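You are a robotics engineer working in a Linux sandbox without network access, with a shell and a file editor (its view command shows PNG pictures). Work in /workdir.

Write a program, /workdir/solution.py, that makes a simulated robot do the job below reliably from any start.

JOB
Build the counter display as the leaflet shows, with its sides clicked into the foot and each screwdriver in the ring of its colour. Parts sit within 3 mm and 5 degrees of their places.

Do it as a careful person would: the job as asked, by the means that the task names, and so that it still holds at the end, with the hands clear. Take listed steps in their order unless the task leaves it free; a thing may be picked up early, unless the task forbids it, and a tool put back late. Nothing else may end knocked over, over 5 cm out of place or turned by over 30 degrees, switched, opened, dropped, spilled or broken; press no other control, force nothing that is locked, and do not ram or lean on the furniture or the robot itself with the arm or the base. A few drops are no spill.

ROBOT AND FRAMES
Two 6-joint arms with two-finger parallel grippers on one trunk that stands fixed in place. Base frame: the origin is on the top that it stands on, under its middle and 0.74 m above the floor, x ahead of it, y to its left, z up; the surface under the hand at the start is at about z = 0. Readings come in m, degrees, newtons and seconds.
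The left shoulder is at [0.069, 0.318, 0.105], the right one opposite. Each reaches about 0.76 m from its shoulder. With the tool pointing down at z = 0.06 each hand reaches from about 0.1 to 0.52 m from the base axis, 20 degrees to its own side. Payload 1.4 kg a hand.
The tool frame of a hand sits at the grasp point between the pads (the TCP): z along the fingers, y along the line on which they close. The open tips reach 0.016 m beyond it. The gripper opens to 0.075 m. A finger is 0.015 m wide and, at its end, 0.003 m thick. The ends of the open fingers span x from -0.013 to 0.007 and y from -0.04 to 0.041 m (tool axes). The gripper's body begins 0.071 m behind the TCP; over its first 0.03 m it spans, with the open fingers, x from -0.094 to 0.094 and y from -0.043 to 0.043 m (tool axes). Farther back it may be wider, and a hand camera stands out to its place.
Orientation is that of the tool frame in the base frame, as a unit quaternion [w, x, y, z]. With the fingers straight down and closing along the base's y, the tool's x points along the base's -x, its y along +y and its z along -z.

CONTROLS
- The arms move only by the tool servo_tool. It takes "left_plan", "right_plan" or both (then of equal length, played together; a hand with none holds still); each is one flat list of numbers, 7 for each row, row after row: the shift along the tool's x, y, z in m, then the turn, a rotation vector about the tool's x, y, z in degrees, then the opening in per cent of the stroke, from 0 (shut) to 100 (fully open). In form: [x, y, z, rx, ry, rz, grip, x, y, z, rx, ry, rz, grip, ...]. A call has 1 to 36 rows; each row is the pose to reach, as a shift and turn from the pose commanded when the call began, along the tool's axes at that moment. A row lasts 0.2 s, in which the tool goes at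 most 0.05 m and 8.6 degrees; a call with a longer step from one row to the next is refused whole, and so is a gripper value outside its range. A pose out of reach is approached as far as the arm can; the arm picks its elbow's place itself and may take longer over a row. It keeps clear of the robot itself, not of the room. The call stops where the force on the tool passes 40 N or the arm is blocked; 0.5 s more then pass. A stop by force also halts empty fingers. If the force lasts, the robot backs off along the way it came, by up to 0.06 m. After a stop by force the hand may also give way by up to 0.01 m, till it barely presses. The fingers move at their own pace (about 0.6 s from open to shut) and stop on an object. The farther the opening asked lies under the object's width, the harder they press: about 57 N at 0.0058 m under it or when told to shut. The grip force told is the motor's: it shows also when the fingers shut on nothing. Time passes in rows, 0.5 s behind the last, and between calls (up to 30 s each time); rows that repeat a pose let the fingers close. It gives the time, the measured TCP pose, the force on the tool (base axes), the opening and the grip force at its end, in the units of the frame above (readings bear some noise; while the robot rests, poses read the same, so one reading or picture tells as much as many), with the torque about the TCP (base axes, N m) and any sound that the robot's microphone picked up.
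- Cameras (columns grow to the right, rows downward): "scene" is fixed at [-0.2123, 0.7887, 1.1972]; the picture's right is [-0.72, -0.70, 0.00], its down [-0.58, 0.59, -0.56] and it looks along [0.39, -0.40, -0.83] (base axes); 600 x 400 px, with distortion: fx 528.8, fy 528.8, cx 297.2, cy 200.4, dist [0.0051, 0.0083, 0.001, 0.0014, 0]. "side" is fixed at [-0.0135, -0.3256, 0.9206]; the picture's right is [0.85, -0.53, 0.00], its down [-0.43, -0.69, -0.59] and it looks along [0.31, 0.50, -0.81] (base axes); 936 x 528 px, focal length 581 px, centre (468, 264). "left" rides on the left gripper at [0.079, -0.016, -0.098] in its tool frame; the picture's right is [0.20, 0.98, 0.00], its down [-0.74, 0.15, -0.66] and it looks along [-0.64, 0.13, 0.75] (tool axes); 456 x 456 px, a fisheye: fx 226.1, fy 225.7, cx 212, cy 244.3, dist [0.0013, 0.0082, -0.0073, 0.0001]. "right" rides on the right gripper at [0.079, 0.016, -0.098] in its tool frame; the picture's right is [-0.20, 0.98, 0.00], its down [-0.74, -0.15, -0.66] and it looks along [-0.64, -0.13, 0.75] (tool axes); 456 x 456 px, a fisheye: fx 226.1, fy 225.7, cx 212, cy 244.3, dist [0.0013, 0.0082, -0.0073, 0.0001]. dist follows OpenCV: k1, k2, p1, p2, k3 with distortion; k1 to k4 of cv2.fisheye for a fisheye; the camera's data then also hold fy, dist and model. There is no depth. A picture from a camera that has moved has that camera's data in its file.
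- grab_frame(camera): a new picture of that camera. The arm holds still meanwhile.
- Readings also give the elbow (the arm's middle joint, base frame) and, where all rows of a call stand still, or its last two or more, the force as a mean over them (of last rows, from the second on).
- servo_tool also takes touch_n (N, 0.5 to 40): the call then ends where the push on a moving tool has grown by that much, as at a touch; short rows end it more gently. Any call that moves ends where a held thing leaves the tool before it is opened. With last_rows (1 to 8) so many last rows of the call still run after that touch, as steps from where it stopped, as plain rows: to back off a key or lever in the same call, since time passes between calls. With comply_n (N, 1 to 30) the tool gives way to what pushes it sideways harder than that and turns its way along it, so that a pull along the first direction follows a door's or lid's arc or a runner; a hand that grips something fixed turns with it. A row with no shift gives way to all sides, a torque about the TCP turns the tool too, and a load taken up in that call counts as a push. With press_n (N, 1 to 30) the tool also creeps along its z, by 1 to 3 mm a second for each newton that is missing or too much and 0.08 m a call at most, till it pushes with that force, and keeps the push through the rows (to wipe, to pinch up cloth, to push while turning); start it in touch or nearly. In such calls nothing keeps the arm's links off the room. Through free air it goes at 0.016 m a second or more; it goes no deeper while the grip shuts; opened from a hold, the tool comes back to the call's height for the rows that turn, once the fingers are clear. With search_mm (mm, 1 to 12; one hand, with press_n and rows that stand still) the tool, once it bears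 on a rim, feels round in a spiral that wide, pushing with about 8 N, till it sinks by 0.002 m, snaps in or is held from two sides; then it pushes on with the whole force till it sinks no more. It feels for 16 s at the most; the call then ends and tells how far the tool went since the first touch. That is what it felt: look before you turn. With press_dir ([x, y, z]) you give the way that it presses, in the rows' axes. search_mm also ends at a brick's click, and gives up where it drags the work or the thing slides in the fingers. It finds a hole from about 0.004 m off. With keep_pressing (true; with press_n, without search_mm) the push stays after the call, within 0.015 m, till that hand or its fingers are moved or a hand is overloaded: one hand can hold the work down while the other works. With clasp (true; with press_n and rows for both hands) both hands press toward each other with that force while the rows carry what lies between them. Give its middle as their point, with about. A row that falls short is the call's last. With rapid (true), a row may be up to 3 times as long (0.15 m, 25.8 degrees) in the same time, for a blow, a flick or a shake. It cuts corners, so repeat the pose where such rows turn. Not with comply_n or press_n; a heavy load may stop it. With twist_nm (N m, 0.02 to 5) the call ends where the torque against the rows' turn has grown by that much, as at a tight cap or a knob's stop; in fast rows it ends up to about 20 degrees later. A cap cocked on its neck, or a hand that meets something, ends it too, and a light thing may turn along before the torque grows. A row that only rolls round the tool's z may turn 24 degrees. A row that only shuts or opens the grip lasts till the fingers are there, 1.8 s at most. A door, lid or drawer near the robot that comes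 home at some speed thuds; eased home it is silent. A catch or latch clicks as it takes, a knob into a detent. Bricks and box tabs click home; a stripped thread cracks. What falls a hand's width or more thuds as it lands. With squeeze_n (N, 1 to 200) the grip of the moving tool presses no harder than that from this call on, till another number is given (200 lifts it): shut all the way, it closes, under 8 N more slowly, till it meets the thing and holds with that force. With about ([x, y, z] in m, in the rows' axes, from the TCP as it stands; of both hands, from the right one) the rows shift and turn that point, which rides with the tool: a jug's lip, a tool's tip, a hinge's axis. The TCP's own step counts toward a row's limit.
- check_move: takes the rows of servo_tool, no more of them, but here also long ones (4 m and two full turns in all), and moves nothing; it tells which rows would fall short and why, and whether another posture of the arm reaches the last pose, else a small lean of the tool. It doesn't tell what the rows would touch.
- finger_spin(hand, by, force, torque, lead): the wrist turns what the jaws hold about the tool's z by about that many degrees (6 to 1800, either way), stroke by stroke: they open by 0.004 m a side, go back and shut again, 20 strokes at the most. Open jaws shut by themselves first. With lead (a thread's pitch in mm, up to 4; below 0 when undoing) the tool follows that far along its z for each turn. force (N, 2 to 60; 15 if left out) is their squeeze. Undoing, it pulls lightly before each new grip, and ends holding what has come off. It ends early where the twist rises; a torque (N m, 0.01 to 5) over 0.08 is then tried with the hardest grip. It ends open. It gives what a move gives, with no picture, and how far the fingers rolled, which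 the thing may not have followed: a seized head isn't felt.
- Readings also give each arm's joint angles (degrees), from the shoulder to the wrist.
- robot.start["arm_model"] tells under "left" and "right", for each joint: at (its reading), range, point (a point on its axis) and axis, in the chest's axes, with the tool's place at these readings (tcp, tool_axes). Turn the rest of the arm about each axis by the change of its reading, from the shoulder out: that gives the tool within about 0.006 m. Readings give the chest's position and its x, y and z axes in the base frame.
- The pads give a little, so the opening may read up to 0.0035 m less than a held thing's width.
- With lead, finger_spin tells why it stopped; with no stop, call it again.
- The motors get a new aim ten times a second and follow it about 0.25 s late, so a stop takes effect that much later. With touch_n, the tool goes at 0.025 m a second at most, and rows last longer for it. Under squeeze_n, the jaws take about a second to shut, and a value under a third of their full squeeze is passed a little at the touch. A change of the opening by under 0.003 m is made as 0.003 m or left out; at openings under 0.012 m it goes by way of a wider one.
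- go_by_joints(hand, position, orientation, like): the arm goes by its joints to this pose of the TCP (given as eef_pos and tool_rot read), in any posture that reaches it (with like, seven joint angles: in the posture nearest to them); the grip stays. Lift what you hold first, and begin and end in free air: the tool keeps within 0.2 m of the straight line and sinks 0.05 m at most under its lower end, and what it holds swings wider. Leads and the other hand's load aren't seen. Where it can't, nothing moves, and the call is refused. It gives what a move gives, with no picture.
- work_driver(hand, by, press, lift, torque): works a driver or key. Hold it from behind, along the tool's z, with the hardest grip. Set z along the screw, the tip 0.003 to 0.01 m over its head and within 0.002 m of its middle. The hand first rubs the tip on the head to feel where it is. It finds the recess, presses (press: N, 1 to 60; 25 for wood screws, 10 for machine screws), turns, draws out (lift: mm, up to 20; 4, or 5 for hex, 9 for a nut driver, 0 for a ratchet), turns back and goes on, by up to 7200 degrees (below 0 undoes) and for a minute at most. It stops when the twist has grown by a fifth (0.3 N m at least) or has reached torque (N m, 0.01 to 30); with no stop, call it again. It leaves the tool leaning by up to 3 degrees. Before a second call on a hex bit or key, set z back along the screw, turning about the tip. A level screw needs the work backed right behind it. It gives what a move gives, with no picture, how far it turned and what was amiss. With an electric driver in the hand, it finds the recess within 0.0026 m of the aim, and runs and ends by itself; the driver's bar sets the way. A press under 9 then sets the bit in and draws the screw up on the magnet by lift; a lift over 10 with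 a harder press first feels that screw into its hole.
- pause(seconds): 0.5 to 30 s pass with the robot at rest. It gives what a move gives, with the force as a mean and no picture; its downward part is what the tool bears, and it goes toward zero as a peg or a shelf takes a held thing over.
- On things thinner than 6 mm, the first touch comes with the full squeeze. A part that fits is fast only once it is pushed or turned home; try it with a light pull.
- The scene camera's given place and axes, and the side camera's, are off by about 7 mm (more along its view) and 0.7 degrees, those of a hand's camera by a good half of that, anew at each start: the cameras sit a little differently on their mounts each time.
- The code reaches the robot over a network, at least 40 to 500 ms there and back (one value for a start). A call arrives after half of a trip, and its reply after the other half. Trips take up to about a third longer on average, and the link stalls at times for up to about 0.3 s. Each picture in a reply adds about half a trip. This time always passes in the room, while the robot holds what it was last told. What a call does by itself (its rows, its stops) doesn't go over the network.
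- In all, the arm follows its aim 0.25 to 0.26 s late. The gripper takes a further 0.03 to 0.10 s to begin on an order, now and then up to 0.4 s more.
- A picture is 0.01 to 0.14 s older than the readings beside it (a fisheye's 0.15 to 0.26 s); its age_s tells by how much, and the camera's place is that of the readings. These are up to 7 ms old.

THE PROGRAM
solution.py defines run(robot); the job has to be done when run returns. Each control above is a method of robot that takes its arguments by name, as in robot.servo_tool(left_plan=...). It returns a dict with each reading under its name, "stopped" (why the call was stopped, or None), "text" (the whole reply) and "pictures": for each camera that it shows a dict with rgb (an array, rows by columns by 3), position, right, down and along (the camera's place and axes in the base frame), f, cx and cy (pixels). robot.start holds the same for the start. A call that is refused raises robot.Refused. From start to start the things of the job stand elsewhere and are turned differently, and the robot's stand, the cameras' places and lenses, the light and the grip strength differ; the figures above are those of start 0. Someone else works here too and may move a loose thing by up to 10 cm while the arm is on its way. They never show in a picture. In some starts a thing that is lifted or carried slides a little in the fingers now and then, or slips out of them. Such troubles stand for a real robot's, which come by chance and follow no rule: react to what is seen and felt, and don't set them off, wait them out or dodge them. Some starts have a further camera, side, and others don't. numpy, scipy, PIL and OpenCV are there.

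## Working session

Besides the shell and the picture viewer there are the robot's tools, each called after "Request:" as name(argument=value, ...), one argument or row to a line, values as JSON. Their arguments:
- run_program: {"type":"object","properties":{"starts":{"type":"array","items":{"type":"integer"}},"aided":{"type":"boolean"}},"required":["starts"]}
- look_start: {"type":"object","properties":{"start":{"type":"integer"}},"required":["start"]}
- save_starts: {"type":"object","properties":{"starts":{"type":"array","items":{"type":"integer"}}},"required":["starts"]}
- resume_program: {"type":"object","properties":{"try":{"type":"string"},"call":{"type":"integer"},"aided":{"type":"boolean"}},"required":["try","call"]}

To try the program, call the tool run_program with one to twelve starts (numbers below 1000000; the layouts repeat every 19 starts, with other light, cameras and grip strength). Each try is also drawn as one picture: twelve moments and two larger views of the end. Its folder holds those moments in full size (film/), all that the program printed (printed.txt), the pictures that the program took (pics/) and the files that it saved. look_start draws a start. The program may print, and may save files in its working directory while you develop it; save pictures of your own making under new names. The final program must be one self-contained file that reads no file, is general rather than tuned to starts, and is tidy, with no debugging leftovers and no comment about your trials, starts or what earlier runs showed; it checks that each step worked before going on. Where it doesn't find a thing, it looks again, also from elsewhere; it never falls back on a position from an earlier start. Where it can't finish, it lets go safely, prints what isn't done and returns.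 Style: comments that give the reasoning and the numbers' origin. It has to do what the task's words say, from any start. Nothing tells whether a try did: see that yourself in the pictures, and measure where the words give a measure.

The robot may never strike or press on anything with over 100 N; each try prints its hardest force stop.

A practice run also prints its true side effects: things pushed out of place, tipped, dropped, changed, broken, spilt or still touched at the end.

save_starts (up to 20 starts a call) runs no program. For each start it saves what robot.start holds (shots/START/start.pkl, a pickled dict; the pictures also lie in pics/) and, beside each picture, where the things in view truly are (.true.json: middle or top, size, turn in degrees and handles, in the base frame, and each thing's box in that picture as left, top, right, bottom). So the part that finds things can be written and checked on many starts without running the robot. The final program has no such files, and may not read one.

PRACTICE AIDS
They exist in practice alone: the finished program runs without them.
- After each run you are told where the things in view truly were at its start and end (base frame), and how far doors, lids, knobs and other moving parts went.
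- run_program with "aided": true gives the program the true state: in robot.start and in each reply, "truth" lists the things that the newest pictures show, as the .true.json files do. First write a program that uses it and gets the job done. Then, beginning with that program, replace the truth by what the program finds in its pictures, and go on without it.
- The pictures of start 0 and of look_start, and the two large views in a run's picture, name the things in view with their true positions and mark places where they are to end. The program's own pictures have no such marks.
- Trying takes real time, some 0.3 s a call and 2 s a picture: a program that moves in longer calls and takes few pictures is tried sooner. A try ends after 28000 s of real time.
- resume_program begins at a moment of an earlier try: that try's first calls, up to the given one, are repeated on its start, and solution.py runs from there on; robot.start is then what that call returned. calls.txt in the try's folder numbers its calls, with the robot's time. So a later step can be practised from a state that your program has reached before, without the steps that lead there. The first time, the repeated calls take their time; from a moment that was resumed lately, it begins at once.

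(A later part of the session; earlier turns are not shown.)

```bash
cd /workdir; cat src/d_planner.py src/e_robot.py
```

```text
# ---------------------------------------------------------------------------------------------
# Keeping clear of the room
# ---------------------------------------------------------------------------------------------

FAR = 0.03            # clearances beyond this don't matter
TRAVEL_GAP = 0.02     # the arm trails its aim and cuts corners by a centimetre or so
JOINT_REACH = np.array([0.35, 0.4, 0.35, 0.25, 0.17, 0.1]) * np.pi / 180   # m that the hand sweeps per degree
# Turret, upper arm and forearm as boxes (middle, half size). The robot keeps the hand's flanks farther
# from them than their size needs; check_move refuses about where these two spheres would touch.
OWN_LINKS = np.array([[(5, 0, -35), (45, 42, 70)], [(0, 0, 130), (35, 40, 150)], [(90, 0, 50), (110, 30, 40)]]) * MM
FLANKS = np.array([(-20, -87, -60, 18), (-20, 87, -60, 18)]) * MM


def fixtures(world):
    """Boxes round the trunk, and over the neighbouring work, which is not looked at: its parts are
    under 65 mm high and its leaflets stand in line with ours."""
    room = Shape()
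    room.box((-400, -55, 0), (50, 55, 900))
    room.box((700, -1500, 0), (900, 1500, 900))
    for y in (-300, 300):
        room.box((24, y - 100, 0), (96, y + 100, 8))
        room.box((25, y - 35, 0), (95, y + 35, 140))
    for near, far, height in ((world.breadth[0] / MM - 45, -1500, 65), (world.breadth[1] / MM + 130, 1500, 40)):
        room.box((130, near, 0), (700, far, height))
        room.box((540, near, 0), (700, far, 280))
    return gather([(np.eye(4), room.boxes, 0)])


class Space:
    """The free room for one arm with the given opening. `load` is a thing and its pose in the hand.
    The other arm counts as it stands or at `other_joints`, and `berth` wider."""

    def __init__(self, world, arm, width, load=None, ignore=(), others=True, other_joints=None, berth=0.0):
        self.world, self.arm = world, arm
        self.spheres = arm_spheres(width)
        camera = arm.camera.pose @ shift(z=-0.012)
        self.spheres[-1] = np.vstack([self.spheres[-1], [*camera[:3, 3], 0.022]])
        if load:
            skin = carry(load[1], load[0].shape.skin())   # it may have turned in the pads by 3 degrees
            self.spheres[-1] = np.vstack([self.spheres[-1], np.c_[skin, 0.05 * np.linalg.norm(skin, axis=1)]])
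        boxes = [fixtures(world), *(gather([(t.place(), t.shape.boxes, 0)]) for t in world.known()
                                    if not t.rides(arm) and t not in ignore)]
        for other in world.arms.values():
            if other is not arm and others:
                joints = other.read_joints if other_joints is None else other_joints
                lens = other.links(joints)[-1] @ other.camera.pose @ shift(z=-0.012)
                poses, half = join(other.boxes(joints), (lens[None], np.full((1, 3), 0.025)))
                boxes.append((poses, half + berth))
        self.poses, self.half = join(*boxes)
        self.local = inverse(self.poses)
        self.bounds = (np.abs(self.poses[:, :3, :3]) @ self.half[..., None])[..., 0] + FAR

    def clearance(self, joints, low=False):
        """The least distance to anything for each posture of a stack. A low hand may skim the table."""
        links = self.arm.links(joints)
        points = np.concatenate([carry(pose, spheres[:, :3]) for pose, spheres in zip(links[1:], self.spheres)], 1)
        radii = np.concatenate(self.spheres)[:, 3]
        out = np.minimum((points[..., 2] - radii).min(1) * (20 if low else 1), FAR)
        hand = np.vstack([self.spheres[-1], FLANKS])
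        for link, (middle, half) in zip(links, OWN_LINKS):
            own = box_distance(carry(inverse(link) @ links[-1], hand[:, :3]) - middle, half) - hand[:, 3]
            out = np.minimum(out, own.min(1))
        return np.minimum(out, self.distance(points, radii))

    def distance(self, points, radii):
        """The least distance to the room's boxes for each set of spheres in a stack."""
        out = np.full(len(points), FAR)
        least, most = (points - radii[:, None]).min(1), (points + radii[:, None]).max(1)
        middles = self.poses[:, None, :3, 3]
        near = ((least < middles + self.bounds[:, None]) & (most > middles - self.bounds[:, None])).all(-1)
        for k in np.flatnonzero(near.any(1)):
            distance = box_distance(carry(self.local[k], points[near[k]]), self.half[k]) - radii
            out[near[k]] = np.minimum(out[near[k]], distance.min(1))
        return out

    def rate(self, *stages, need=0.003):
        """How safely the hand can take true poses: up to 1, and under 0 where it can't. Each stage
        is a stack, and the worst stage counts."""
        out = np.ones(len(stages[0]))
        for tools in stages:
            for part in np.array_split(np.flatnonzero(out > 0), len(out) // 400 + 1):
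                if len(part):
                    joints, room = self.arm.solve(tools[part])
                    out[part] = np.minimum(out[part], (room - 2) / 10)
                    joints, part = joints[out[part] > 0], part[out[part] > 0]
                if len(part):
                    out[part] = np.minimum(out[part], (self.clearance(joints, low=True) - need) / 0.008)
        return out

    def route(self, start, goal):
        """Postures from start to goal with free straight joint moves between them. Two trees of
        such moves grow from the ends till they meet; then the way is pulled taut."""
        ends, rng = np.array([start, goal]), self.world.rng
        gaps, room, gain = self.clearance(ends), min(joint_room(ends).min() - 1, 3), 0.12

        def length(steps):
            return np.linalg.norm(steps * JOINT_REACH, axis=-1)

        def advance(a, b):
            """The postures from a toward b, as far as they are free, and whether that is all the way.
            Near its ends, a way only has to gain room step by step."""
            line = np.linspace(a, b, int(length(b - a) / 0.012) + 2)[1:]
            wanted = np.minimum((gaps - 0.002 + gain * length(line[:, None] - ends)).min(1), TRAVEL_GAP)
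            free = np.logical_and.accumulate((self.clearance(line) > wanted) & (joint_room(line) > room))
            return line[free], free[-1]

        def grow(tree, target):
            """Each tree holds its postures, and for each the way to it from the root."""
            nodes, ways = tree
            near = length(np.array(nodes) - target).argmin()
            line, reached = advance(nodes[near], target)
            for node in line[::-1][::5][::-1]:
                nodes.append(node)
                ways.append([*ways[near], node])
            return reached

        trees = [([end], [[end]]) for end in ends]
        for k in range(4000):
            gain = 0.12 if k < 1000 else 0.04
            own, other = trees[k % 2], trees[1 - k % 2]
            if k:
                about = own[0][rng.integers(len(own[0]))] if rng.uniform() < 0.5 else start + rng.uniform() * (goal - start)
                grow(own, about + rng.normal(size=6) * rng.choice([0.3, 1, 1.6]) * [20, 20, 20, 25, 25, 35])
            if grow(other, own[0][-1]):
                way = trees[0][1][-1] + trees[1][1][-1][-2::-1]
                break
        else:
            raise Trouble(f"no free way for the {self.arm.name} arm")
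        for _ in range(100 * (len(way) > 2)):
            i, j = np.sort(rng.choice(len(way) - 1, 2, replace=False)) if len(way) > 2 else (0, 0)
            a, b = (way[n] + rng.choice([out, rng.uniform()]) * (way[n + 1] - way[n]) for n, out in ((i, 0), (j, 1)))
            shorter = [*way[:i + 1], a, b, *way[j + 1:]]
            shorter = [shorter[0], *(q for p, q in zip(shorter, shorter[1:]) if length(q - p) > 1e-9)]
            # Each corner costs a stop, which is worth about 50 mm of way.
            if (length(np.diff(shorter, axis=0)) + 0.05).sum() < (length(np.diff(way, axis=0)) + 0.05).sum() and advance(a, b)[1]:
                way = shorter
        return way
# ---------------------------------------------------------------------------------------------
# Moving and looking
# ---------------------------------------------------------------------------------------------

STROKE = 0.075
# Degrees that each joint gives per N m, measured by pressing: its motor's spring and its flex.
GIVE = np.array([0.72, 0.77, 0.87, 6.0, 6.3, 6.3])
PARK = {"left": np.array([70.0, -35, 105, 55, 0, 0]), "right": np.array([-45.0, -35, 105, 55, 0, 0])}
TABLE = (np.array([0.0, -0.65]), np.array([0.62, 0.9]))   # the part of the table that the arms reach
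SURE = 1.35   # a mark from World.find that only the thing itself gets
# Postures that keep the hand over 0.24 m high. The second set is for what the first did not show.
SWEEPS = [{"left": [(10, -25, 95, 75, 0, 0), (-25, -15, 85, 80, -20, -45), (-60, -30, 100, 80, 15, 10),
                    (25, -5, 75, 80, 25, 50), (50, -40, 103, 82, -5, -10), (80, -30, 100, 80, -20, 20)],
           "right": [(5, -35, 100, 82, 0, 0), (35, -15, 85, 80, 20, 45), (65, -5, 75, 80, -20, -20)]},
          {"left": [(100, -10, 80, 80, 0, 60), (35, 5, 65, 80, 0, -60), (-10, -45, 104, 82, 0, 0),
                    (-45, 5, 65, 80, 0, 60), (-70, -10, 80, 80, 0, -60)],
           "right": [(-20, -10, 80, 80, 0, -50), (25, -40, 103, 82, 0, 0), (50, 10, 60, 80, 0, 60)]}]


class Worker:
    def __init__(self, robot):
        self.robot, self.world = robot, World(robot.start)
        self.things, self.arms = self.world.things, self.world.arms
        self.grips = dict.fromkeys(HANDS, 100.0)
        self.sounds = ""
        for hand in HANDS:
            self.world.fit_fingers(self.world.picture(hand, robot.start["pictures"][hand]))

    def play(self, arm, reads, grip=None, slack=None, **options):
        """Sends poses, given as they would be read in free air. arm.aim is that pose for the
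        present command. A move with `slack` is a free one: it teaches how far the arm comes to rest
        off its command, and counts as held up where that changes by more than the way explains."""
        far, turned = gap(np.array([arm.aim, *reads[:-1]]), np.array(reads))
        way = np.maximum(far, 0.003 * turned).sum()
        if grip is not None:
            self.grips[arm.name] = float(np.clip(100 * grip / STROKE, 0, 100))
        for k in range(0, len(reads), 26):   # so few rows never turn by half a turn
            steps = to_step(inverse(arm.aim) @ np.array(reads[k:k + 26]))
            rows = np.c_[steps[:, :3], np.degrees(steps[:, 3:]), np.full(len(steps), self.grips[arm.name])]
            try:
                reply = self.robot.servo_tool(**{arm.name + "_plan": rows.ravel().tolist()}, **options)
            except self.robot.Refused as refusal:
                raise Trouble(f"a move was refused: {refusal}") from None
            self.sounds += str(reply.get("heard", ""))
            for each in self.arms.values():
                each.note(reply)
            if reply["stopped"]:
                arm.aim = arm.read
                raise Trouble(f"the {arm.name} arm was stopped: {reply['stopped']}")
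            arm.aim = reads[k + len(steps) - 1]
        if slack:
            if gap(arm.aim, arm.read)[0] > slack + min(0.15 * way, 0.02):
                raise Trouble(f"the {arm.name} arm was held up")
            # Each rest scatters by about 0.8 mm, so a short move is believed only by half.
            arm.aim = between(arm.aim, arm.read, min(1.0, 0.5 + way / 0.04))

    def line(self, arm, joints, pace=0.012):
        """Readings on the straight way to a posture. The last is repeated, as the arm follows late."""
        goal = link_poses(arm.base, joints)[-1]
        far, turned = gap(arm.aim, goal)
        count = int(max(far, turned * 0.003) / pace) + 1
        return [*between(arm.aim, goal, np.arange(1, count + 1) / count), goal, goal]

    def posture(self, arm, tool):
        joints, room = arm.solve(tool)
        if room < -1 or not np.allclose(arm.links(joints)[-1], tool, atol=0.003):
            raise Trouble(f"out of the {arm.name} arm's reach")
        return joints

    def move(self, arm, tool, tolerance=0.003, pace=0.012):
        """Goes straight to a true pose, then works off what friction left over."""
        for _ in range(4):
            self.play(arm, self.line(arm, self.posture(arm, tool), pace), slack=max(2 * tolerance, 0.007))
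            far, turned = gap(arm.place(), tool)
            if max(far, turned * 0.002) < tolerance:
                break

    def exert(self, arm, tool, wrench, pace):
        """Holds a true pose and exerts a force and a torque (about the base's origin). The joints
        are springs, so each is aimed beyond its place by its own share of the load; a plain aim
        along the force would tip the wrist."""
        joints = self.posture(arm, tool)
        self.play(arm, self.line(arm, joints + GIVE * (wrench @ joint_axes(*arm.truth(joints))), pace))

    def bear(self, arm, tool, force=0.0, pace=0.004):
        """Holds a true pose and bears down with a force."""
        down = np.array([0, 0, -force])
        self.exert(arm, tool, np.r_[down, np.cross(tool[:3, 3], down)], pace)

    def held(self, arm):
        return next((thing for thing in self.world.known() if thing.parent is arm), None)

    def space(self, arm, **options):
        thing = self.held(arm)
        return Space(self.world, arm, arm.width, thing and (thing, thing.pose), **options)

    def travel(self, arm, joints):
        """Goes to a posture by a free way."""
        way, reads = self.space(arm).route(arm.read_joints, joints), []
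        for a, b in zip(way, way[1:]):
            poses = link_poses(arm.base, np.linspace(a, b, 20))[-1]
            far, turned = gap(poses[:-1], poses[1:])
            count = int(19 * max(far.max() / 0.036, turned.max() / 6.5) * np.pi / 2) + 1
            shares = (1 - np.cos(np.pi * np.arange(1, count + 1) / count)) / 2   # eases in and out
            reads += list(link_poses(arm.base, a + np.outer(shares, b - a))[-1])
        self.play(arm, reads + reads[-1:] * 2, slack=0.01)

    def grip(self, arm, width):
        self.play(arm, [arm.aim] * 2, width)

    def snap(self, name):
        return self.world.picture(name, self.robot.grab_frame(camera=name)["pictures"][name])

    def look(self, name, picture=None):
        """Fits a new picture. Gives the sights by thing; those that it doesn't bear out change nothing."""
        world, picture = self.world, picture or self.snap(name)
        things, doubted, aimed = world.known(), {}, False
        for thing in things:
            if thing.parent in self.arms.values():
                thing.loosen(spread(0.3, 0.3), inverse(thing.pose))
        while True:
            standing = [s.thing for s in world.sights(picture, things) if not s.thing.rides(picture.camera.parent)]
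            if standing and (aimed or world.blur(picture, standing) > 4):
                world.aim(picture, standing)
            sights, cover = world.fit(picture, lambda: world.sights(picture, things), (10, 7, 5, 3, 2, 2))
            weak = [sight for sight in sights if sight.support < 0.45]
            if not weak:
                world.commit(cover)
                break
            world.trial = np.zeros(len(world.trial))
            if not aimed and len(weak) > 0.5 * len(sights):
                aimed = True
                continue
            doubted.update({sight.thing: sight for sight in weak})
            things = [thing for thing in things if thing not in doubted]
        return picture, {**doubted, **{sight.thing: sight for sight in sights}}

    def rise(self, arm):
        """Straight up from the start, till the hand is above everything. That high, the wrist only
        reaches with the fingers tilted outward."""
        tool, yaw = arm.place(), turn(2, arm.read_joints[0])
        goal = shift(*tool[:2, 3], 0.29) @ yaw @ turn(1, -36) @ inverse(shift(*tool[:3, 3]) @ yaw) @ tool
        self.move(arm, goal, 0.02, pace=0.02)

    def discover(self, picture, sights, marks):
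        """Looks in a picture for all that is not yet surely found. The parts lie round the foot."""
        foot = self.things["foot"]
        for thing in marks:
            if thing in sights and sights[thing].support < 0.3 and sights[thing].worth.sum() > 20:
                marks[thing] = 0
            if marks[thing] > SURE or (thing.name in DRIVERS and not picture.fisheye):
                continue
            if thing.name == "rest":
                self.world.fill_rest()
            if thing is foot:
                marks[thing] = self.world.find(picture, thing, *TABLE, marks[thing])
            elif foot.pose is not None:
                middle = foot.place()[:2, 3]
                marks[thing] = self.world.find(picture, thing, np.maximum(TABLE[0], middle - 0.5),
                                               np.minimum(TABLE[1], middle + 0.5), marks[thing])

    def survey(self):
        """Finds all parts. The sweeps, with the wrists turned this way and that, also show the arms' errors."""
        marks = {thing: 0 for thing in self.things.values() if thing.name not in IN_REST}
        for hand, arm in self.arms.items():
            if arm.place()[2, 3] < 0.2:
                self.rise(arm)
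            self.travel(arm, PARK[hand])
        for name in self.world.cameras:
            if name not in HANDS:
                self.discover(*self.look(name), marks)
        for sweeps in SWEEPS:
            for hand, arm in self.arms.items():
                for joints in sweeps[hand]:
                    self.travel(arm, np.array(joints, float))
                    picture = self.snap(hand)
                    self.world.fit_fingers(picture)
                    self.discover(*self.look(hand, picture), marks)
                self.travel(arm, PARK[hand])
            if min(marks.values()) > 0:
                break
        missing = [thing.name for thing in marks if thing.pose is None and thing.name != "leaflet"]
        if missing:
            raise Trouble("not found: " + ", ".join(missing))
        across = [thing.place()[1, 3] for thing in self.world.known() if thing.name not in RINGS]
        self.world.breadth = (min(across), max(across))
```

```bash
cd /workdir; cat src/f_grasps.py
```

```text
# ---------------------------------------------------------------------------------------------
# Ways to hold each part, and the choice among them
# ---------------------------------------------------------------------------------------------

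TIP_REACH, TIP_FRONT = 0.016, 0.007   # the fingers' ends in the tool's z and x
LENS = (0.079, 0, -0.098)             # the hand's camera in the tool's axes
GOOD = 0.35   # a rating (see Space.rate) that leaves room for the errors of a real grip
BUILD_X, BUILD_HEADING = 0.33, -4   # the foot's x and heading at which the arms reach all of the display best


class Holds:
    """Tool poses in a thing's axes, each with a cost. `width` is the thing's between the pads,
    `opening` the fingers' on the way in, `lift` how far up it is free, `back` how far the hand
    draws back till the fingers are clear of it."""

    def __init__(self, poses, costs, width, opening, lift, back):
        self.poses, self.costs = poses, costs
        self.width, self.opening, self.lift, self.back = width, opening, lift, back


def tilted(degrees):
    """Fingers down, then tilted toward +x; the camera is on the side of -x."""
    return turn(1, -degrees) @ DOWN


def tip_depth(tilt):
    """How far the fingers' ends lie under the TCP."""
    return TIP_REACH * np.cos(np.radians(tilt)) + TIP_FRONT * np.abs(np.sin(np.radians(tilt)))


def foot_holds():
    """By the 15 mm wall between a slot and the end. 11 mm deep, the finger in the slot is 6 mm thick."""
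    end, way, tilt = grid([-1, 1], [0, 180], [-30, -15, 0, 15, 30])
    poses = shift(0, end * 0.1225, 0.015 + tip_depth(tilt)) @ turn(2, way) @ tilted(tilt)
    return Holds(poses, np.abs(tilt) / 100, 0.015, 0.021, 0.0, 0.03)


def side_holds():
    """By the upper step, right over the tab, so that the push for the click goes straight."""
    x, z, tilt = grid([-0.005, 0.003, 0.012, 0.02], [0.08, 0.088, 0.096], np.arange(10, 56, 5))
    costs = np.abs(tilt - 30) / 60 + np.abs(x) * 10 + (z > 0.09) * 0.15
    return Holds(shift(x, 0, z) @ tilted(tilt), costs, 0.009, 0.032, 0.03, 0.04)


def rail_holds(lower):
    """Across its width, with the tips just over the table. The lower rail ends 10 mm before the upper
    one, where a finger is 12 to 18 mm thick: it is taken less deep, with the fingers' thick backs raised."""
    y, way, tilt = grid(np.arange(-0.075, 0.076, 0.015), [-90, 90], [-5, 5, 15, 25] if lower else np.arange(-30, 41, 10))
    # Gripped a little toward the camera's far end, both slots are in the picture.
    costs = np.abs(y + 0.015 * np.sign(way)) * 8 + np.abs(tilt) / (40 if lower else 100)
    poses = shift(0, y, (0.006 if lower else 0.003) + tip_depth(tilt)) @ turn(2, way) @ tilted(tilt)
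    return Holds(poses, costs, 0.04, 0.058, 0.025, 0.025)


def sign_holds():
    """By its upper edge or its ends. Off the middle, its weight twists it in the pads."""
    y, z, way, tilt = grid(np.arange(-0.11, 0.111, 0.02), [0.058, 0.078, 0.098], [-90, 90], np.arange(-30, 101, 10))
    # The fingers reach at most 45 mm in over an edge, and don't lie along one.
    along = np.sign(way) * np.sin(np.radians(tilt))
    depth = np.minimum((0.11 - z) / np.maximum(np.cos(np.radians(tilt)), 1e-3), (0.13 + y * np.sign(along)) / (np.abs(along) + 1e-3))
    keep = (depth < 0.045) & ((z < 0.09) | (np.abs(tilt) < 75))
    return Holds((shift(0, y, z) @ turn(2, way) @ tilted(tilt))[keep], np.abs(y[keep]) * 3, 0.005, 0.032, 0.042, 0.06)


def driver_holds(shape):
    """By the handle's thick part, across the corners that stand out as it lies. Beside something
    tall the hand also leans sideways. The steepest tilts are for the very end of an arm's reach."""
    along, way, tilt, lean = grid([0.031] if shape.butt < 0.08 else [0.055, 0.071], [0, 180],
                                  [-46, -33, -20, -10, 0, 10, 20, 27, 33, 46], [0, -13, 13, -26, 26])
    height = 0.002 + tip_depth(tilt) * np.cos(np.radians(lean)) + 0.024 * np.abs(np.sin(np.radians(lean)))
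    lying = (shift(-along, 0, 0.0125) @ turn(0, lean) @ turn(1, -tilt)
             @ up((height - 0.0125) / np.cos(np.radians(tilt))) @ turn(2, way) @ DOWN)
    poses = inverse(shape.stances[0][0]) @ lying
    # The fingers should point toward the tip, so that the hand slopes down when the driver is
    # upright, and the handle should not hide the shaft from the hand's camera.
    eyes = carry(poses, LENS)
    covered = np.clip(0.0125 * eyes[:, 2] / (eyes[:, 0] - 0.0125) / shape.shaft, 0, 1)
    costs = (np.abs(tilt - 23) / 100 + np.abs(along - 0.55 * shape.butt) * 5 + np.abs(lean) / 25 + 0.5 * covered ** 2
             + (np.abs(tilt) > 40) + (np.abs(lean) > 20))
    return Holds(poses, costs, 0.027, 0.044, 0.03, 0.035)


def holds_for(thing):
    if thing.name in DRIVERS:
        return driver_holds(thing.shape)
    if thing.name in RINGS:
        return rail_holds(thing.name == "two-hole rail")
    return sign_holds() if thing.name == "sign" else side_holds()


def up(height):
    return shift(z=height)


def worth(*ratings):
    """Ratings of the stages of one plan as one number: mostly the worst counts."""
    least = np.minimum.reduce(np.broadcast_arrays(*ratings))
    return np.where(least > 0, least + sum(ratings) / (2 * len(ratings)), -np.inf)


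def footprint(thing, levels):
    """Points round a thing that lies on each of these level poses, just clear of what it lies on."""
    outline = np.unique(carry(thing.shape.stances[0][0], thing.shape.skin(0.02))[:, :2].round(4), axis=0)
    return carry(levels, np.c_[outline, np.full(len(outline), 0.013)])


def floor_room(world, points, ignore):
    """The room round each set of points in a stack, the arms left aside."""
    return Space(world, world.arms["left"], 0, ignore=ignore, others=False).distance(points, np.zeros(points.shape[1]))


def free_spots(world, thing):
    """Level poses on the table where the thing could lie, the nearest first."""
    rng, count = world.rng, 1500
    level = thing.place() @ inverse(thing.shape.stances[0][0])
    here = [*level[:2, 3], heading(level[:3, 0])]
    low, high = [0.095, world.breadth[0], -np.inf], [0.48, world.breadth[1], np.inf]
    rows = np.vstack([np.clip(here + rng.normal(size=(count, 3)) * [0.05, 0.05, 20], low, high),
                      rng.uniform([*low[:2], here[2] - 180], [*high[:2], here[2] + 180], (count, 3))])
    rows = rows[np.argsort(np.linalg.norm((rows - here) * [1, 1, 0.002], axis=1))]
    levels = shift(rows[:, 0], rows[:, 1]) @ turn(2, rows[:, 2])
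    return levels[floor_room(world, footprint(thing, levels), [thing]) > 0.012]


def turning_way(world):
    """A way for the foot to slide till it faces the robot: to a pivot, round it, and on to where the
    arms can build. Gives its poses, and for each loose part in that way the poses where it could lie."""
    foot, rng, count = world.things["foot"], world.rng, 3000
    loose = [thing for thing in world.known() if thing.name in (*RINGS, *DRIVERS)]
    here = np.tile([*foot.place()[:2, 3], heading(foot.place()[:3, 0])], (count, 1))
    pivot = here + rng.normal(size=(count, 3)) * [0.04, 0.04, 0]
    end = np.minimum(pivot, 0.38) * [0, 1, 0] + [BUILD_X, 0, BUILD_HEADING] + rng.normal(size=(count, 3)) * [0.012, 0.02, 2]
    corners = [here, pivot, np.c_[pivot[:, :2], end[:, 2]], end]
    rows = np.concatenate([np.linspace(a, b, steps + 1, axis=1)[:, 1:] for a, b, steps in
                           zip(corners, corners[1:], (3, int(abs(here[0, 2]) / 10) + 1, 3))], 1)
    ways = shift(rows[..., 0], rows[..., 1]) @ turn(2, rows[..., 2])
    points = footprint(foot, ways).reshape(count, -1, 3)
    room = floor_room(world, points, [foot, *loose])
    gaps = np.array([thing.distance(points).min(1) for thing in loose])
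    blocking = gaps < 0.004
    length = sum(np.linalg.norm((b - a)[:, :2], axis=1) for a, b in zip(corners, corners[1:]))
    # A part that has to be laid aside counts as much as 25 mm of room.
    scores = (np.minimum(room, np.where(blocking, FAR, gaps).min(0)) + room - 0.025 * blocking.sum(0)
              - 0.05 * length - 0.2 * np.abs(end[:, 0] - BUILD_X) - (room < 0.004))
    spots = {thing: free_spots(world, thing) for thing in loose}
    for _ in range(40):
        best, asides = scores.argmax(), {}
        if room[best] < 0.004:
            break
        way = np.concatenate([[foot.place()], ways[best]])
        for thing, blocks in zip(loose, blocking):
            if blocks[best]:
                swept = carry(way[0] @ inverse(way), footprint(thing, spots[thing]).reshape(-1, 3))
                clear = foot.distance(swept).min(0).reshape(len(spots[thing]), -1).min(1, initial=FAR) > 0.015
                asides[thing] = spots[thing][clear][:30] @ thing.shape.stances[0][0]
                scores[blocks] -= 0.003 * (not clear.any())
        if all(map(len, asides.values())):
            return way, asides
        scores[best] = -1
    raise Trouble("there is no room to turn the foot")


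class Planner:
    """Rates the ways to bring one thing to one of its goals (true poses), coming down from `rise`
    over it. Where no hold serves from end to end, a panel changes hands, and a rail or a driver is
    laid down on the way and taken anew."""

    def __init__(self, world, thing, goals, rise, ignore=()):
        self.world, self.thing, self.holds = world, thing, holds_for(thing)
        self.goals, self.rise, self.ignore = goals, rise, [thing, *ignore]
        self.arms = list(world.arms.values())
        self.fits = self.clear_of_itself()
        # By arm and hold: how it would do at the best of the goals.
        self.wanted = np.array([np.minimum(self.places(arm, self.holds.poses).max(1), self.fits) for arm in self.arms])

    def space(self, arm, width, **options):
        return Space(self.world, arm, width, others=False, **{"ignore": [self.thing], **options})

    def places(self, arm, holds):
        """Ratings by hold and goal."""
        tools = (self.goals @ holds[:, None]).reshape(-1, 4, 4)
        space = self.space(arm, self.holds.width + 0.008, ignore=self.ignore)
        return space.rate(up(self.rise) @ tools, tools, up(self.rise / 2) @ tools,
                          tools @ shift(z=-self.holds.back)).reshape(len(holds), -1)

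    def picks(self, arm, places, holds):
        """Ratings for taking the thing up or laying it down, by hold and place."""
        tools = (places @ holds[:, None]).reshape(-1, 4, 4)
        return self.space(arm, self.holds.opening).rate(
            tools, tools @ shift(z=-self.holds.back), up(self.holds.lift) @ tools, need=0.001).reshape(len(holds), -1)

    def clear_of_itself(self):
        """Ratings of the room between the hand's body and the thing, by hold."""
        spheres = self.space(self.arms[0], self.holds.opening).spheres[-1]
        spheres, boxes = spheres[spheres[:, 2] < -0.07], self.thing.shape.boxes
        points = carry(self.holds.poses, spheres[:, :3])[:, :, None] - boxes[:, 0]
        return np.minimum(((box_distance(points, boxes[:, 1]).min(2) - spheres[:, 3]).min(1) - 0.002) / 0.008, 1)

    def pick(self):
        """The arm and hold to take the thing with. Holds like those tried before come last."""
        holds, costs = self.holds, np.tile(self.holds.costs, (len(self.arms), 1))
        for arm, hold in self.thing.tried:
            far, turned = gap(hold, holds.poses)
            costs[self.arms.index(arm)] += 0.6 * np.exp(-(far / 0.03) ** 2 - (turned / 15) ** 2)
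        picks = np.array([np.minimum(self.picks(arm, self.thing.place(), holds.poses)[:, 0], self.fits) for arm in self.arms])
        scores = worth(picks, self.wanted) - costs
        if self.thing.tried or np.minimum(picks, self.wanted).flat[scores.argmax()] < GOOD:
            onward = self.relayed() if self.thing.name in IN_REST else self.set_aside(picks)
            scores = np.maximum(scores, worth(picks, onward) - costs - 0.6)
        if not np.isfinite(scores.max()):
            raise Trouble(f"no hand can take the {self.thing.name} where it is")
        arm, hold = np.unravel_index(scores.argmax(), scores.shape)
        return self.arms[arm], holds.poses[hold]

    def set_aside(self, picks):
        """Ratings by arm and hold for laying the thing on a better spot."""
        spots, ratings = self.spots()
        onward = np.zeros(picks.shape)
        for k, arm in enumerate(self.arms):
            best = np.argsort(self.holds.costs - worth(picks[k]))[:20]
            onward[k, best] = np.minimum(self.picks(arm, spots, self.holds.poses[best]), ratings).max(1, initial=0)
        return onward

    def spots(self):
        """Free places on the table and on the rest, each rated by how well the thing could go on from there."""
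        world, thing, holds, rng = self.world, self.thing, self.holds, self.world.rng
        on_rest = (world.things["rest"].place() @ shift(rng.uniform(-0.06, 0.06, 60), rng.uniform(-0.03, 0.06, 60), REST_TOP * MM)
                   @ turn(2, rng.choice([0, 180], 60) + rng.uniform(-20, 20, 60)))
        on_table = free_spots(world, thing)
        spots = np.concatenate([on_table[::len(on_table) // 250 + 1],
                                on_rest[floor_room(world, footprint(thing, on_rest), [thing]) > 0.012]]) @ thing.shape.stances[0][0]
        ratings = np.zeros(len(spots))
        for arm, wanted in zip(self.arms, self.wanted):
            best = np.argsort(holds.costs - worth(wanted))[:12]
            picks = np.minimum(self.picks(arm, spots, holds.poses[best]), wanted[best, None])
            ratings = np.maximum(ratings, (picks / (1 + 0.7 * holds.costs[best, None])).max(0))
        order = np.argsort(-ratings)[:100]
        return spots[order], ratings[order]

    def spot(self):
        """Where the hand that holds the thing should lay it down."""
        spots, ratings = self.spots()
        # If the thing has slid deeper between the fingers, it drops the last millimetres.
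        scores = worth(self.picks(self.thing.parent, up(0.005) @ spots, inverse(self.thing.pose)[None])[0],
                       np.maximum(ratings, 0.01))
        if not len(spots) or not np.isfinite(scores.max()):
            raise Trouble(f"no place to lay the {self.thing.name} down")
        return spots[scores.argmax()]

    def relayed(self):
        """Ratings by arm and hold for bringing the thing to a goal through one or two changes of hand."""
        holds = self.holds
        apart = np.minimum(hands_apart(holds.poses, holds.poses), self.fits) * (1 - 0.5 * holds.costs)
        once = np.minimum(apart, self.wanted[::-1, None]).max(2)
        return np.maximum(once, 0.6 * np.minimum(apart, once[::-1, None]).max(2))

    def meeting(self, giver, taker):
        """The posture in which one hand should hold the thing out, and the other's hold."""
        world, holds, k = self.world, self.holds, self.arms.index(taker)
        given = inverse(self.thing.pose)
        onward = np.maximum(self.wanted[k], 0.6 * self.relayed()[k])
        scores = worth(onward, self.fits, hands_apart(given[None], holds.poses)[0]) - holds.costs
        centre = np.array([0.32, 0, 0.28])
        postures = postures_toward(giver, centre, 40000)
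        poses = giver.links(postures)[-1] @ self.thing.pose
        middles = carry(poses, self.thing.shape.boxes[:, 0].mean(0))
        keep = np.flatnonzero((np.abs(middles - centre) < [0.12, 0.18, 0.12]).all(1))[:1500]
        stages = [poses[keep] @ given @ shift(z=-back) for back in (0, holds.back)]
        keep = keep[self.space(giver, holds.opening, load=(self.thing, self.thing.pose)).rate(*stages, need=0.02) > 0.8]
        for hold in holds.poses[np.argsort(-scores)[:min(30, np.isfinite(scores).sum())]]:
            stages = [poses[keep] @ hold @ shift(z=-back) for back in (0, holds.back + 0.02)]
            rated = self.space(taker, holds.opening).rate(*stages, need=0.02)
            for j in np.argsort(-rated)[:min(6, (rated > 0.8).sum())]:
                space = Space(world, taker, holds.opening, other_joints=postures[keep[j]], ignore=[self.thing])
                if space.rate(*(stage[[j]] for stage in stages), need=0.008)[0] > 0.5:
                    return postures[keep[j]], hold
        raise Trouble(f"no way to hand the {self.thing.name} over")


def hands_apart(first, second):
    """Ratings of the room between two hands on one panel, for each pair of holds."""
    x, z, radii = np.array([(-2, 4, 15), (-15, -22, 24), (-30, -48, 36), (-72, -72, 28), (-15, -80, 26),
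                            (-44, -120, 33), (-44, -166, 38), (30, -126, 15), (79, -105, 30)]).T * MM
    centres = np.c_[x, 0 * x, z]
    points = carry(second, centres).astype(np.float32)
    gaps = [(np.linalg.norm(points[:, :, None] - own, axis=-1) - radii - radii[:, None]).min((1, 2))
            for own in carry(first, centres).astype(np.float32)]
    # The wrists can't turn far enough for hands that point right at each other.
    facing = np.degrees(np.arccos(np.clip(first[:, :3, 2] @ second[:, :3, 2].T, -1, 1)))
    return np.minimum(np.minimum((np.array(gaps) - 0.015) / 0.025, (135 - facing) / 25), 1)


def postures_toward(arm, point, count):
    """Random postures, clear of the joints' limits, that reach roughly toward a point."""
    joints = arm.world.rng.uniform([-55, -40, 30, -40, -60, -100], [55, 70, 140, 80, 60, 100], (count, 6))
    joints[:, 0] += heading(point - arm.base[:3, 3])
    return joints[joint_room(joints) > 6]


def plan_view(world, arm, points, facing, others=(None,)):
    """A posture from which the hand's camera shows the points from near by, as nearly against the
    direction `facing` as it can, and clear of these postures of the other arm. Gives a score, too."""
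    spaces = [Space(world, arm, arm.width, other_joints=joints, berth=0.01) for joints in others]
    room = join(*(other.boxes() for other in world.arms.values() if other is not arm), world.boxes())
    joints, views = postures_toward(arm, points.mean(0), 20000), [(0, arm.read_joints)]
    for scatter in (8, 4, 0):
        eyes = arm.links(joints)[-1] @ arm.camera.pose
        local = carry(inverse(eyes), points)
        distance = np.linalg.norm(local, axis=-1)
        square = np.clip(unit(eyes[:, :3, 3] - points.mean(0)) @ facing, 0, 0.9)
        scores = square ** 2 / np.maximum(distance.mean(1), 0.2) * ((local[..., 2] / distance).min(1) > 0.68)
        best = np.argsort(-scores * (joint_room(joints) > 6))[:800]
        for space in spaces:
            best = best[space.clearance(joints[best]) > FAR - MM]
        views += [(scores[k] * (1 - hidden(eyes[k, :3, 3], points, join(room, arm.boxes(joints[k]))).mean()) ** 4, joints[k])
                  for k in best[:120]]
        views.sort(key=lambda view: -view[0])
        joints = np.repeat([view[1] for view in views[:10]], 200, 0)
        joints = joints + scatter * world.rng.normal(size=joints.shape)
    return views[0]
```

```bash
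cd /workdir; cat src/g_handling.py
```

```text
# ---------------------------------------------------------------------------------------------
# Taking and placing parts
# ---------------------------------------------------------------------------------------------

SLIDE = spread((1.5, 0.2, 1.5), (0.4, 1.5, 0.4))   # in the tool's axes: a held thing slides along the pads
EMPTY = 0.002   # shut fingers read less than this; on the thinnest part they read 0.004 m


class Handler(Worker):
    def park(self, arm):
        if np.abs(arm.read_joints - PARK[arm.name]).max() > 5:
            self.travel(arm, PARK[arm.name])

    def other(self, arm):
        return next(each for each in self.arms.values() if each is not arm)

    def go(self, arm, tool):
        self.travel(arm, self.posture(arm, tool))

    def watch(self, arm, *wanted):
        """Looks, and follows what has been moved on the table: the wanted things, or what they stand
        on, and whatever else is not where it was."""
        picture, sights = self.look(arm.name)
        roots = [thing.root() for thing in wanted]
        roots += [thing.root() for thing, sight in sights.items()
                  if sight.share > 0.4 and borne_out(sights.values(), thing.root()) < 0.55]
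        moved = [root for root in dict.fromkeys(roots) if root.shape and root.name != "leaflet"
                 and self.world.find_near(picture, root, sights.values())]
        return self.look(arm.name, picture) if moved else (picture, sights)

    def viewpoints(self, *targets):
        """Brings the empty hands, the best view first, to where they see one of the targets (points
        and the direction that they face). Yields the arm and the target's number each time."""
        views = [(*plan_view(self.world, arm, *target), arm, k)
                 for arm in self.arms.values() if not self.held(arm) for k, target in enumerate(targets)]
        for score, joints, arm, k in sorted(views, key=lambda view: -view[0]):
            if score > 0:
                self.park(self.other(arm))
                self.travel(arm, joints)
                yield arm, k

    def examine(self, arm, thing, sigma, about=np.eye(4), doubt=0.7):
        """Looks at a thing that may be off by `sigma` and gives the sights. Where its support is
        under `doubt`, other poses are tried."""
        picture, sights = self.watch(arm)
        if thing in sights and sights[thing].support < doubt:
            self.world.refit(picture, thing, sigma, about)
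            sights = self.look(arm.name, picture)[1]
        return sights.values()

    def inspect(self, arm, helper=None):
        """Looks at a held thing, which may have slid in the pads, and at what lies round it. The
        hand's own camera sees the pads edge-on, so a helping hand's has the last word. Gives the
        sights of each picture."""
        thing = self.held(arm)
        if arm.width < EMPTY:
            raise Trouble(f"the {thing.name} is not in the hand")
        sights = []
        for each, doubt in ((arm, 0.45), (helper, 0.7))[:2 if helper else 1]:
            thing.loosen(SLIDE, inverse(thing.pose))
            sights.append(self.examine(each, thing, 3 * SLIDE, inverse(thing.pose), doubt))
        return sights

    def search(self, thing):
        """Looks for a missing thing with the fixed cameras and from above, first from the postures
        nearest to where it was."""
        last, mark = thing.lost[:3, 3], 0
        views = [(self.arms[hand], np.array(joints, float)) for sweeps in SWEEPS for hand in HANDS for joints in sweeps[hand]]

        def off_centre(view):
            eye = view[0].links(view[1])[-1] @ view[0].camera.pose
            local = carry(inverse(eye), last)
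            return np.linalg.norm(local) * (2 - unit(local)[2]) ** 3

        for name in self.world.cameras:
            if name not in HANDS and thing.name not in DRIVERS:
                mark = self.world.find(self.look(name)[0], thing, *TABLE, mark)
        for arm, joints in sorted(views, key=off_centre):
            if not self.held(arm) and self.space(arm, others=False).clearance(joints[None])[0] > TRAVEL_GAP:
                self.park(self.other(arm))
                self.travel(arm, joints)
                found = self.world.find(self.watch(arm)[0], thing, *TABLE, mark)
                if found > SURE or found == mark > 0:
                    return
                mark = found
        if thing.lost is not None:
            raise Trouble(f"the {thing.name} is nowhere to be seen")

    def reach(self, arm, thing, hold, holds):
        """Brings the open fingers round a thing, with a look at each stage. Gives up, with False,
        if the thing turns out to lie elsewhere."""
        planned = thing.place()

        def tool(back):
            return thing.place() @ hold @ shift(z=-back)

        self.grip(arm, holds.opening)
        far = holds.back + 0.05
        backs = [far, holds.back] if self.space(arm).rate(tool(far)[None], need=0.01)[0] > 0 else [holds.back] * 2
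        self.go(arm, tool(backs[0]))
        thing.loosen(spread(1, 0.5))
        for back in backs[1:] + [0]:
            if borne_out(self.watch(arm, thing)[1].values(), thing) < 0.3:
                if thing.parent is not self.other(arm):
                    thing.root().lose()
                raise Trouble(f"the {thing.name} is not where it was")
            moved, turned = gap(planned, thing.place())
            if moved > 0.015 or turned > 10:
                return False
            self.move(arm, tool(back), pace=0.008)
        self.look(arm.name)
        self.move(arm, tool(0), 0.0012)
        return True

    def clamp(self, arm, thing, hold):
        """Shuts the fingers. They centre the thing and turn it flat to their pads."""
        slip = to_step(inverse(arm.place()) @ thing.place() @ hold) * [1, 0, 1, 0, 1, 0]
        self.grip(arm, 0)
        if arm.width < EMPTY:
            raise Trouble(f"the fingers missed the {thing.name}")
        thing.reset(arm, from_step(slip) @ inverse(hold), np.zeros(6))
        thing.loosen(spread((0.5, 0.4, 0.5), (0.7, 0.5, 0.7)), inverse(thing.pose))

    def take(self, thing, planner):
        arm, hold = planner.pick()
        self.park(self.other(arm))
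        thing.tried.append((arm, hold))
        if self.reach(arm, thing, hold, planner.holds):
            self.clamp(arm, thing, hold)
            self.move(arm, up(planner.holds.lift) @ arm.place(), 0.006, pace=0.006)
            self.inspect(arm)
        else:
            thing.tried.pop()

    def hand_over(self, thing, planner):
        giver, taker = thing.parent, self.other(thing.parent)
        joints, hold = planner.meeting(giver, taker)
        self.park(taker)
        self.travel(giver, joints)
        self.inspect(giver)
        if self.reach(taker, thing, hold, planner.holds):
            self.clamp(taker, thing, hold)
            self.grip(giver, planner.holds.opening)
            self.move(giver, giver.place() @ shift(z=-planner.holds.back - 0.02), 0.01)
            self.inspect(taker)
            self.park(giver)
        else:
            self.move(taker, taker.place() @ shift(z=-0.03), 0.01)

    def lay_down(self, thing, spot, holds):
        """Puts a held thing on the table or on the rest."""
        arm = thing.parent

        def tool(height):
            return up(height) @ spot @ inverse(thing.pose)

        self.go(arm, tool(holds.lift))
        self.inspect(arm)
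        self.move(arm, tool(0.006), pace=0.006)
        self.bear(arm, tool(-0.001), pace=0.002)
        self.grip(arm, holds.opening)
        stance, sigma = thing.shape.stances[0]
        thing.loosen(spread(1.5, 3))
        thing.settle(up(spot[2, 3] - stance[2, 3]) @ stance, sigma)
        self.move(arm, arm.place() @ shift(z=-holds.back), 0.005, pace=0.008)
        self.watch(arm, thing)

    def obtain(self, thing, goals, rise, ignore=()):
        """Gets a thing into a hand that can bring it to one of its goals, which a function gives, as
        they may move. Tells which."""
        for _ in range(8):
            for root in (self.things["foot"], thing.root()):
                if root.lost is not None:
                    self.search(root)
            planner = Planner(self.world, thing, goals(), rise, ignore)
            if thing.parent not in self.arms.values():
                self.take(thing, planner)
                continue
            ratings = planner.places(thing.parent, inverse(thing.pose)[None])[0]
            if ratings.max() > 0.05:
                return ratings.argmax()
            if thing.name in IN_REST:
                self.hand_over(thing, planner)
            else:
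                self.lay_down(thing, planner.spot(), planner.holds)
        raise Trouble(f"found no hold that brings the {thing.name} to its place")

    def recover(self):
        """After a trouble: notes what has left the hands, and draws them away from what they may touch."""
        for arm in self.arms.values():
            thing = self.held(arm)
            if thing and arm.width < EMPTY:
                thing.lose(fallen=True)
            if not self.held(arm) and self.grips[arm.name] == 0:
                self.grip(arm, arm.width + 0.012)
            rise, back = grid([0, 0.025, 0.05], [0] if self.held(arm) else [0, 0.04])
            ways = up(rise) @ arm.place() @ shift(z=-back)
            joints, room = arm.solve(ways)
            gaps = np.minimum(self.space(arm).clearance(joints), 0.015) - 0.01 * (rise + back)
            best = np.argmax(np.where(room > 0, gaps, -1))
            if best:
                self.move(arm, ways[best], 0.012, pace=0.006)
```

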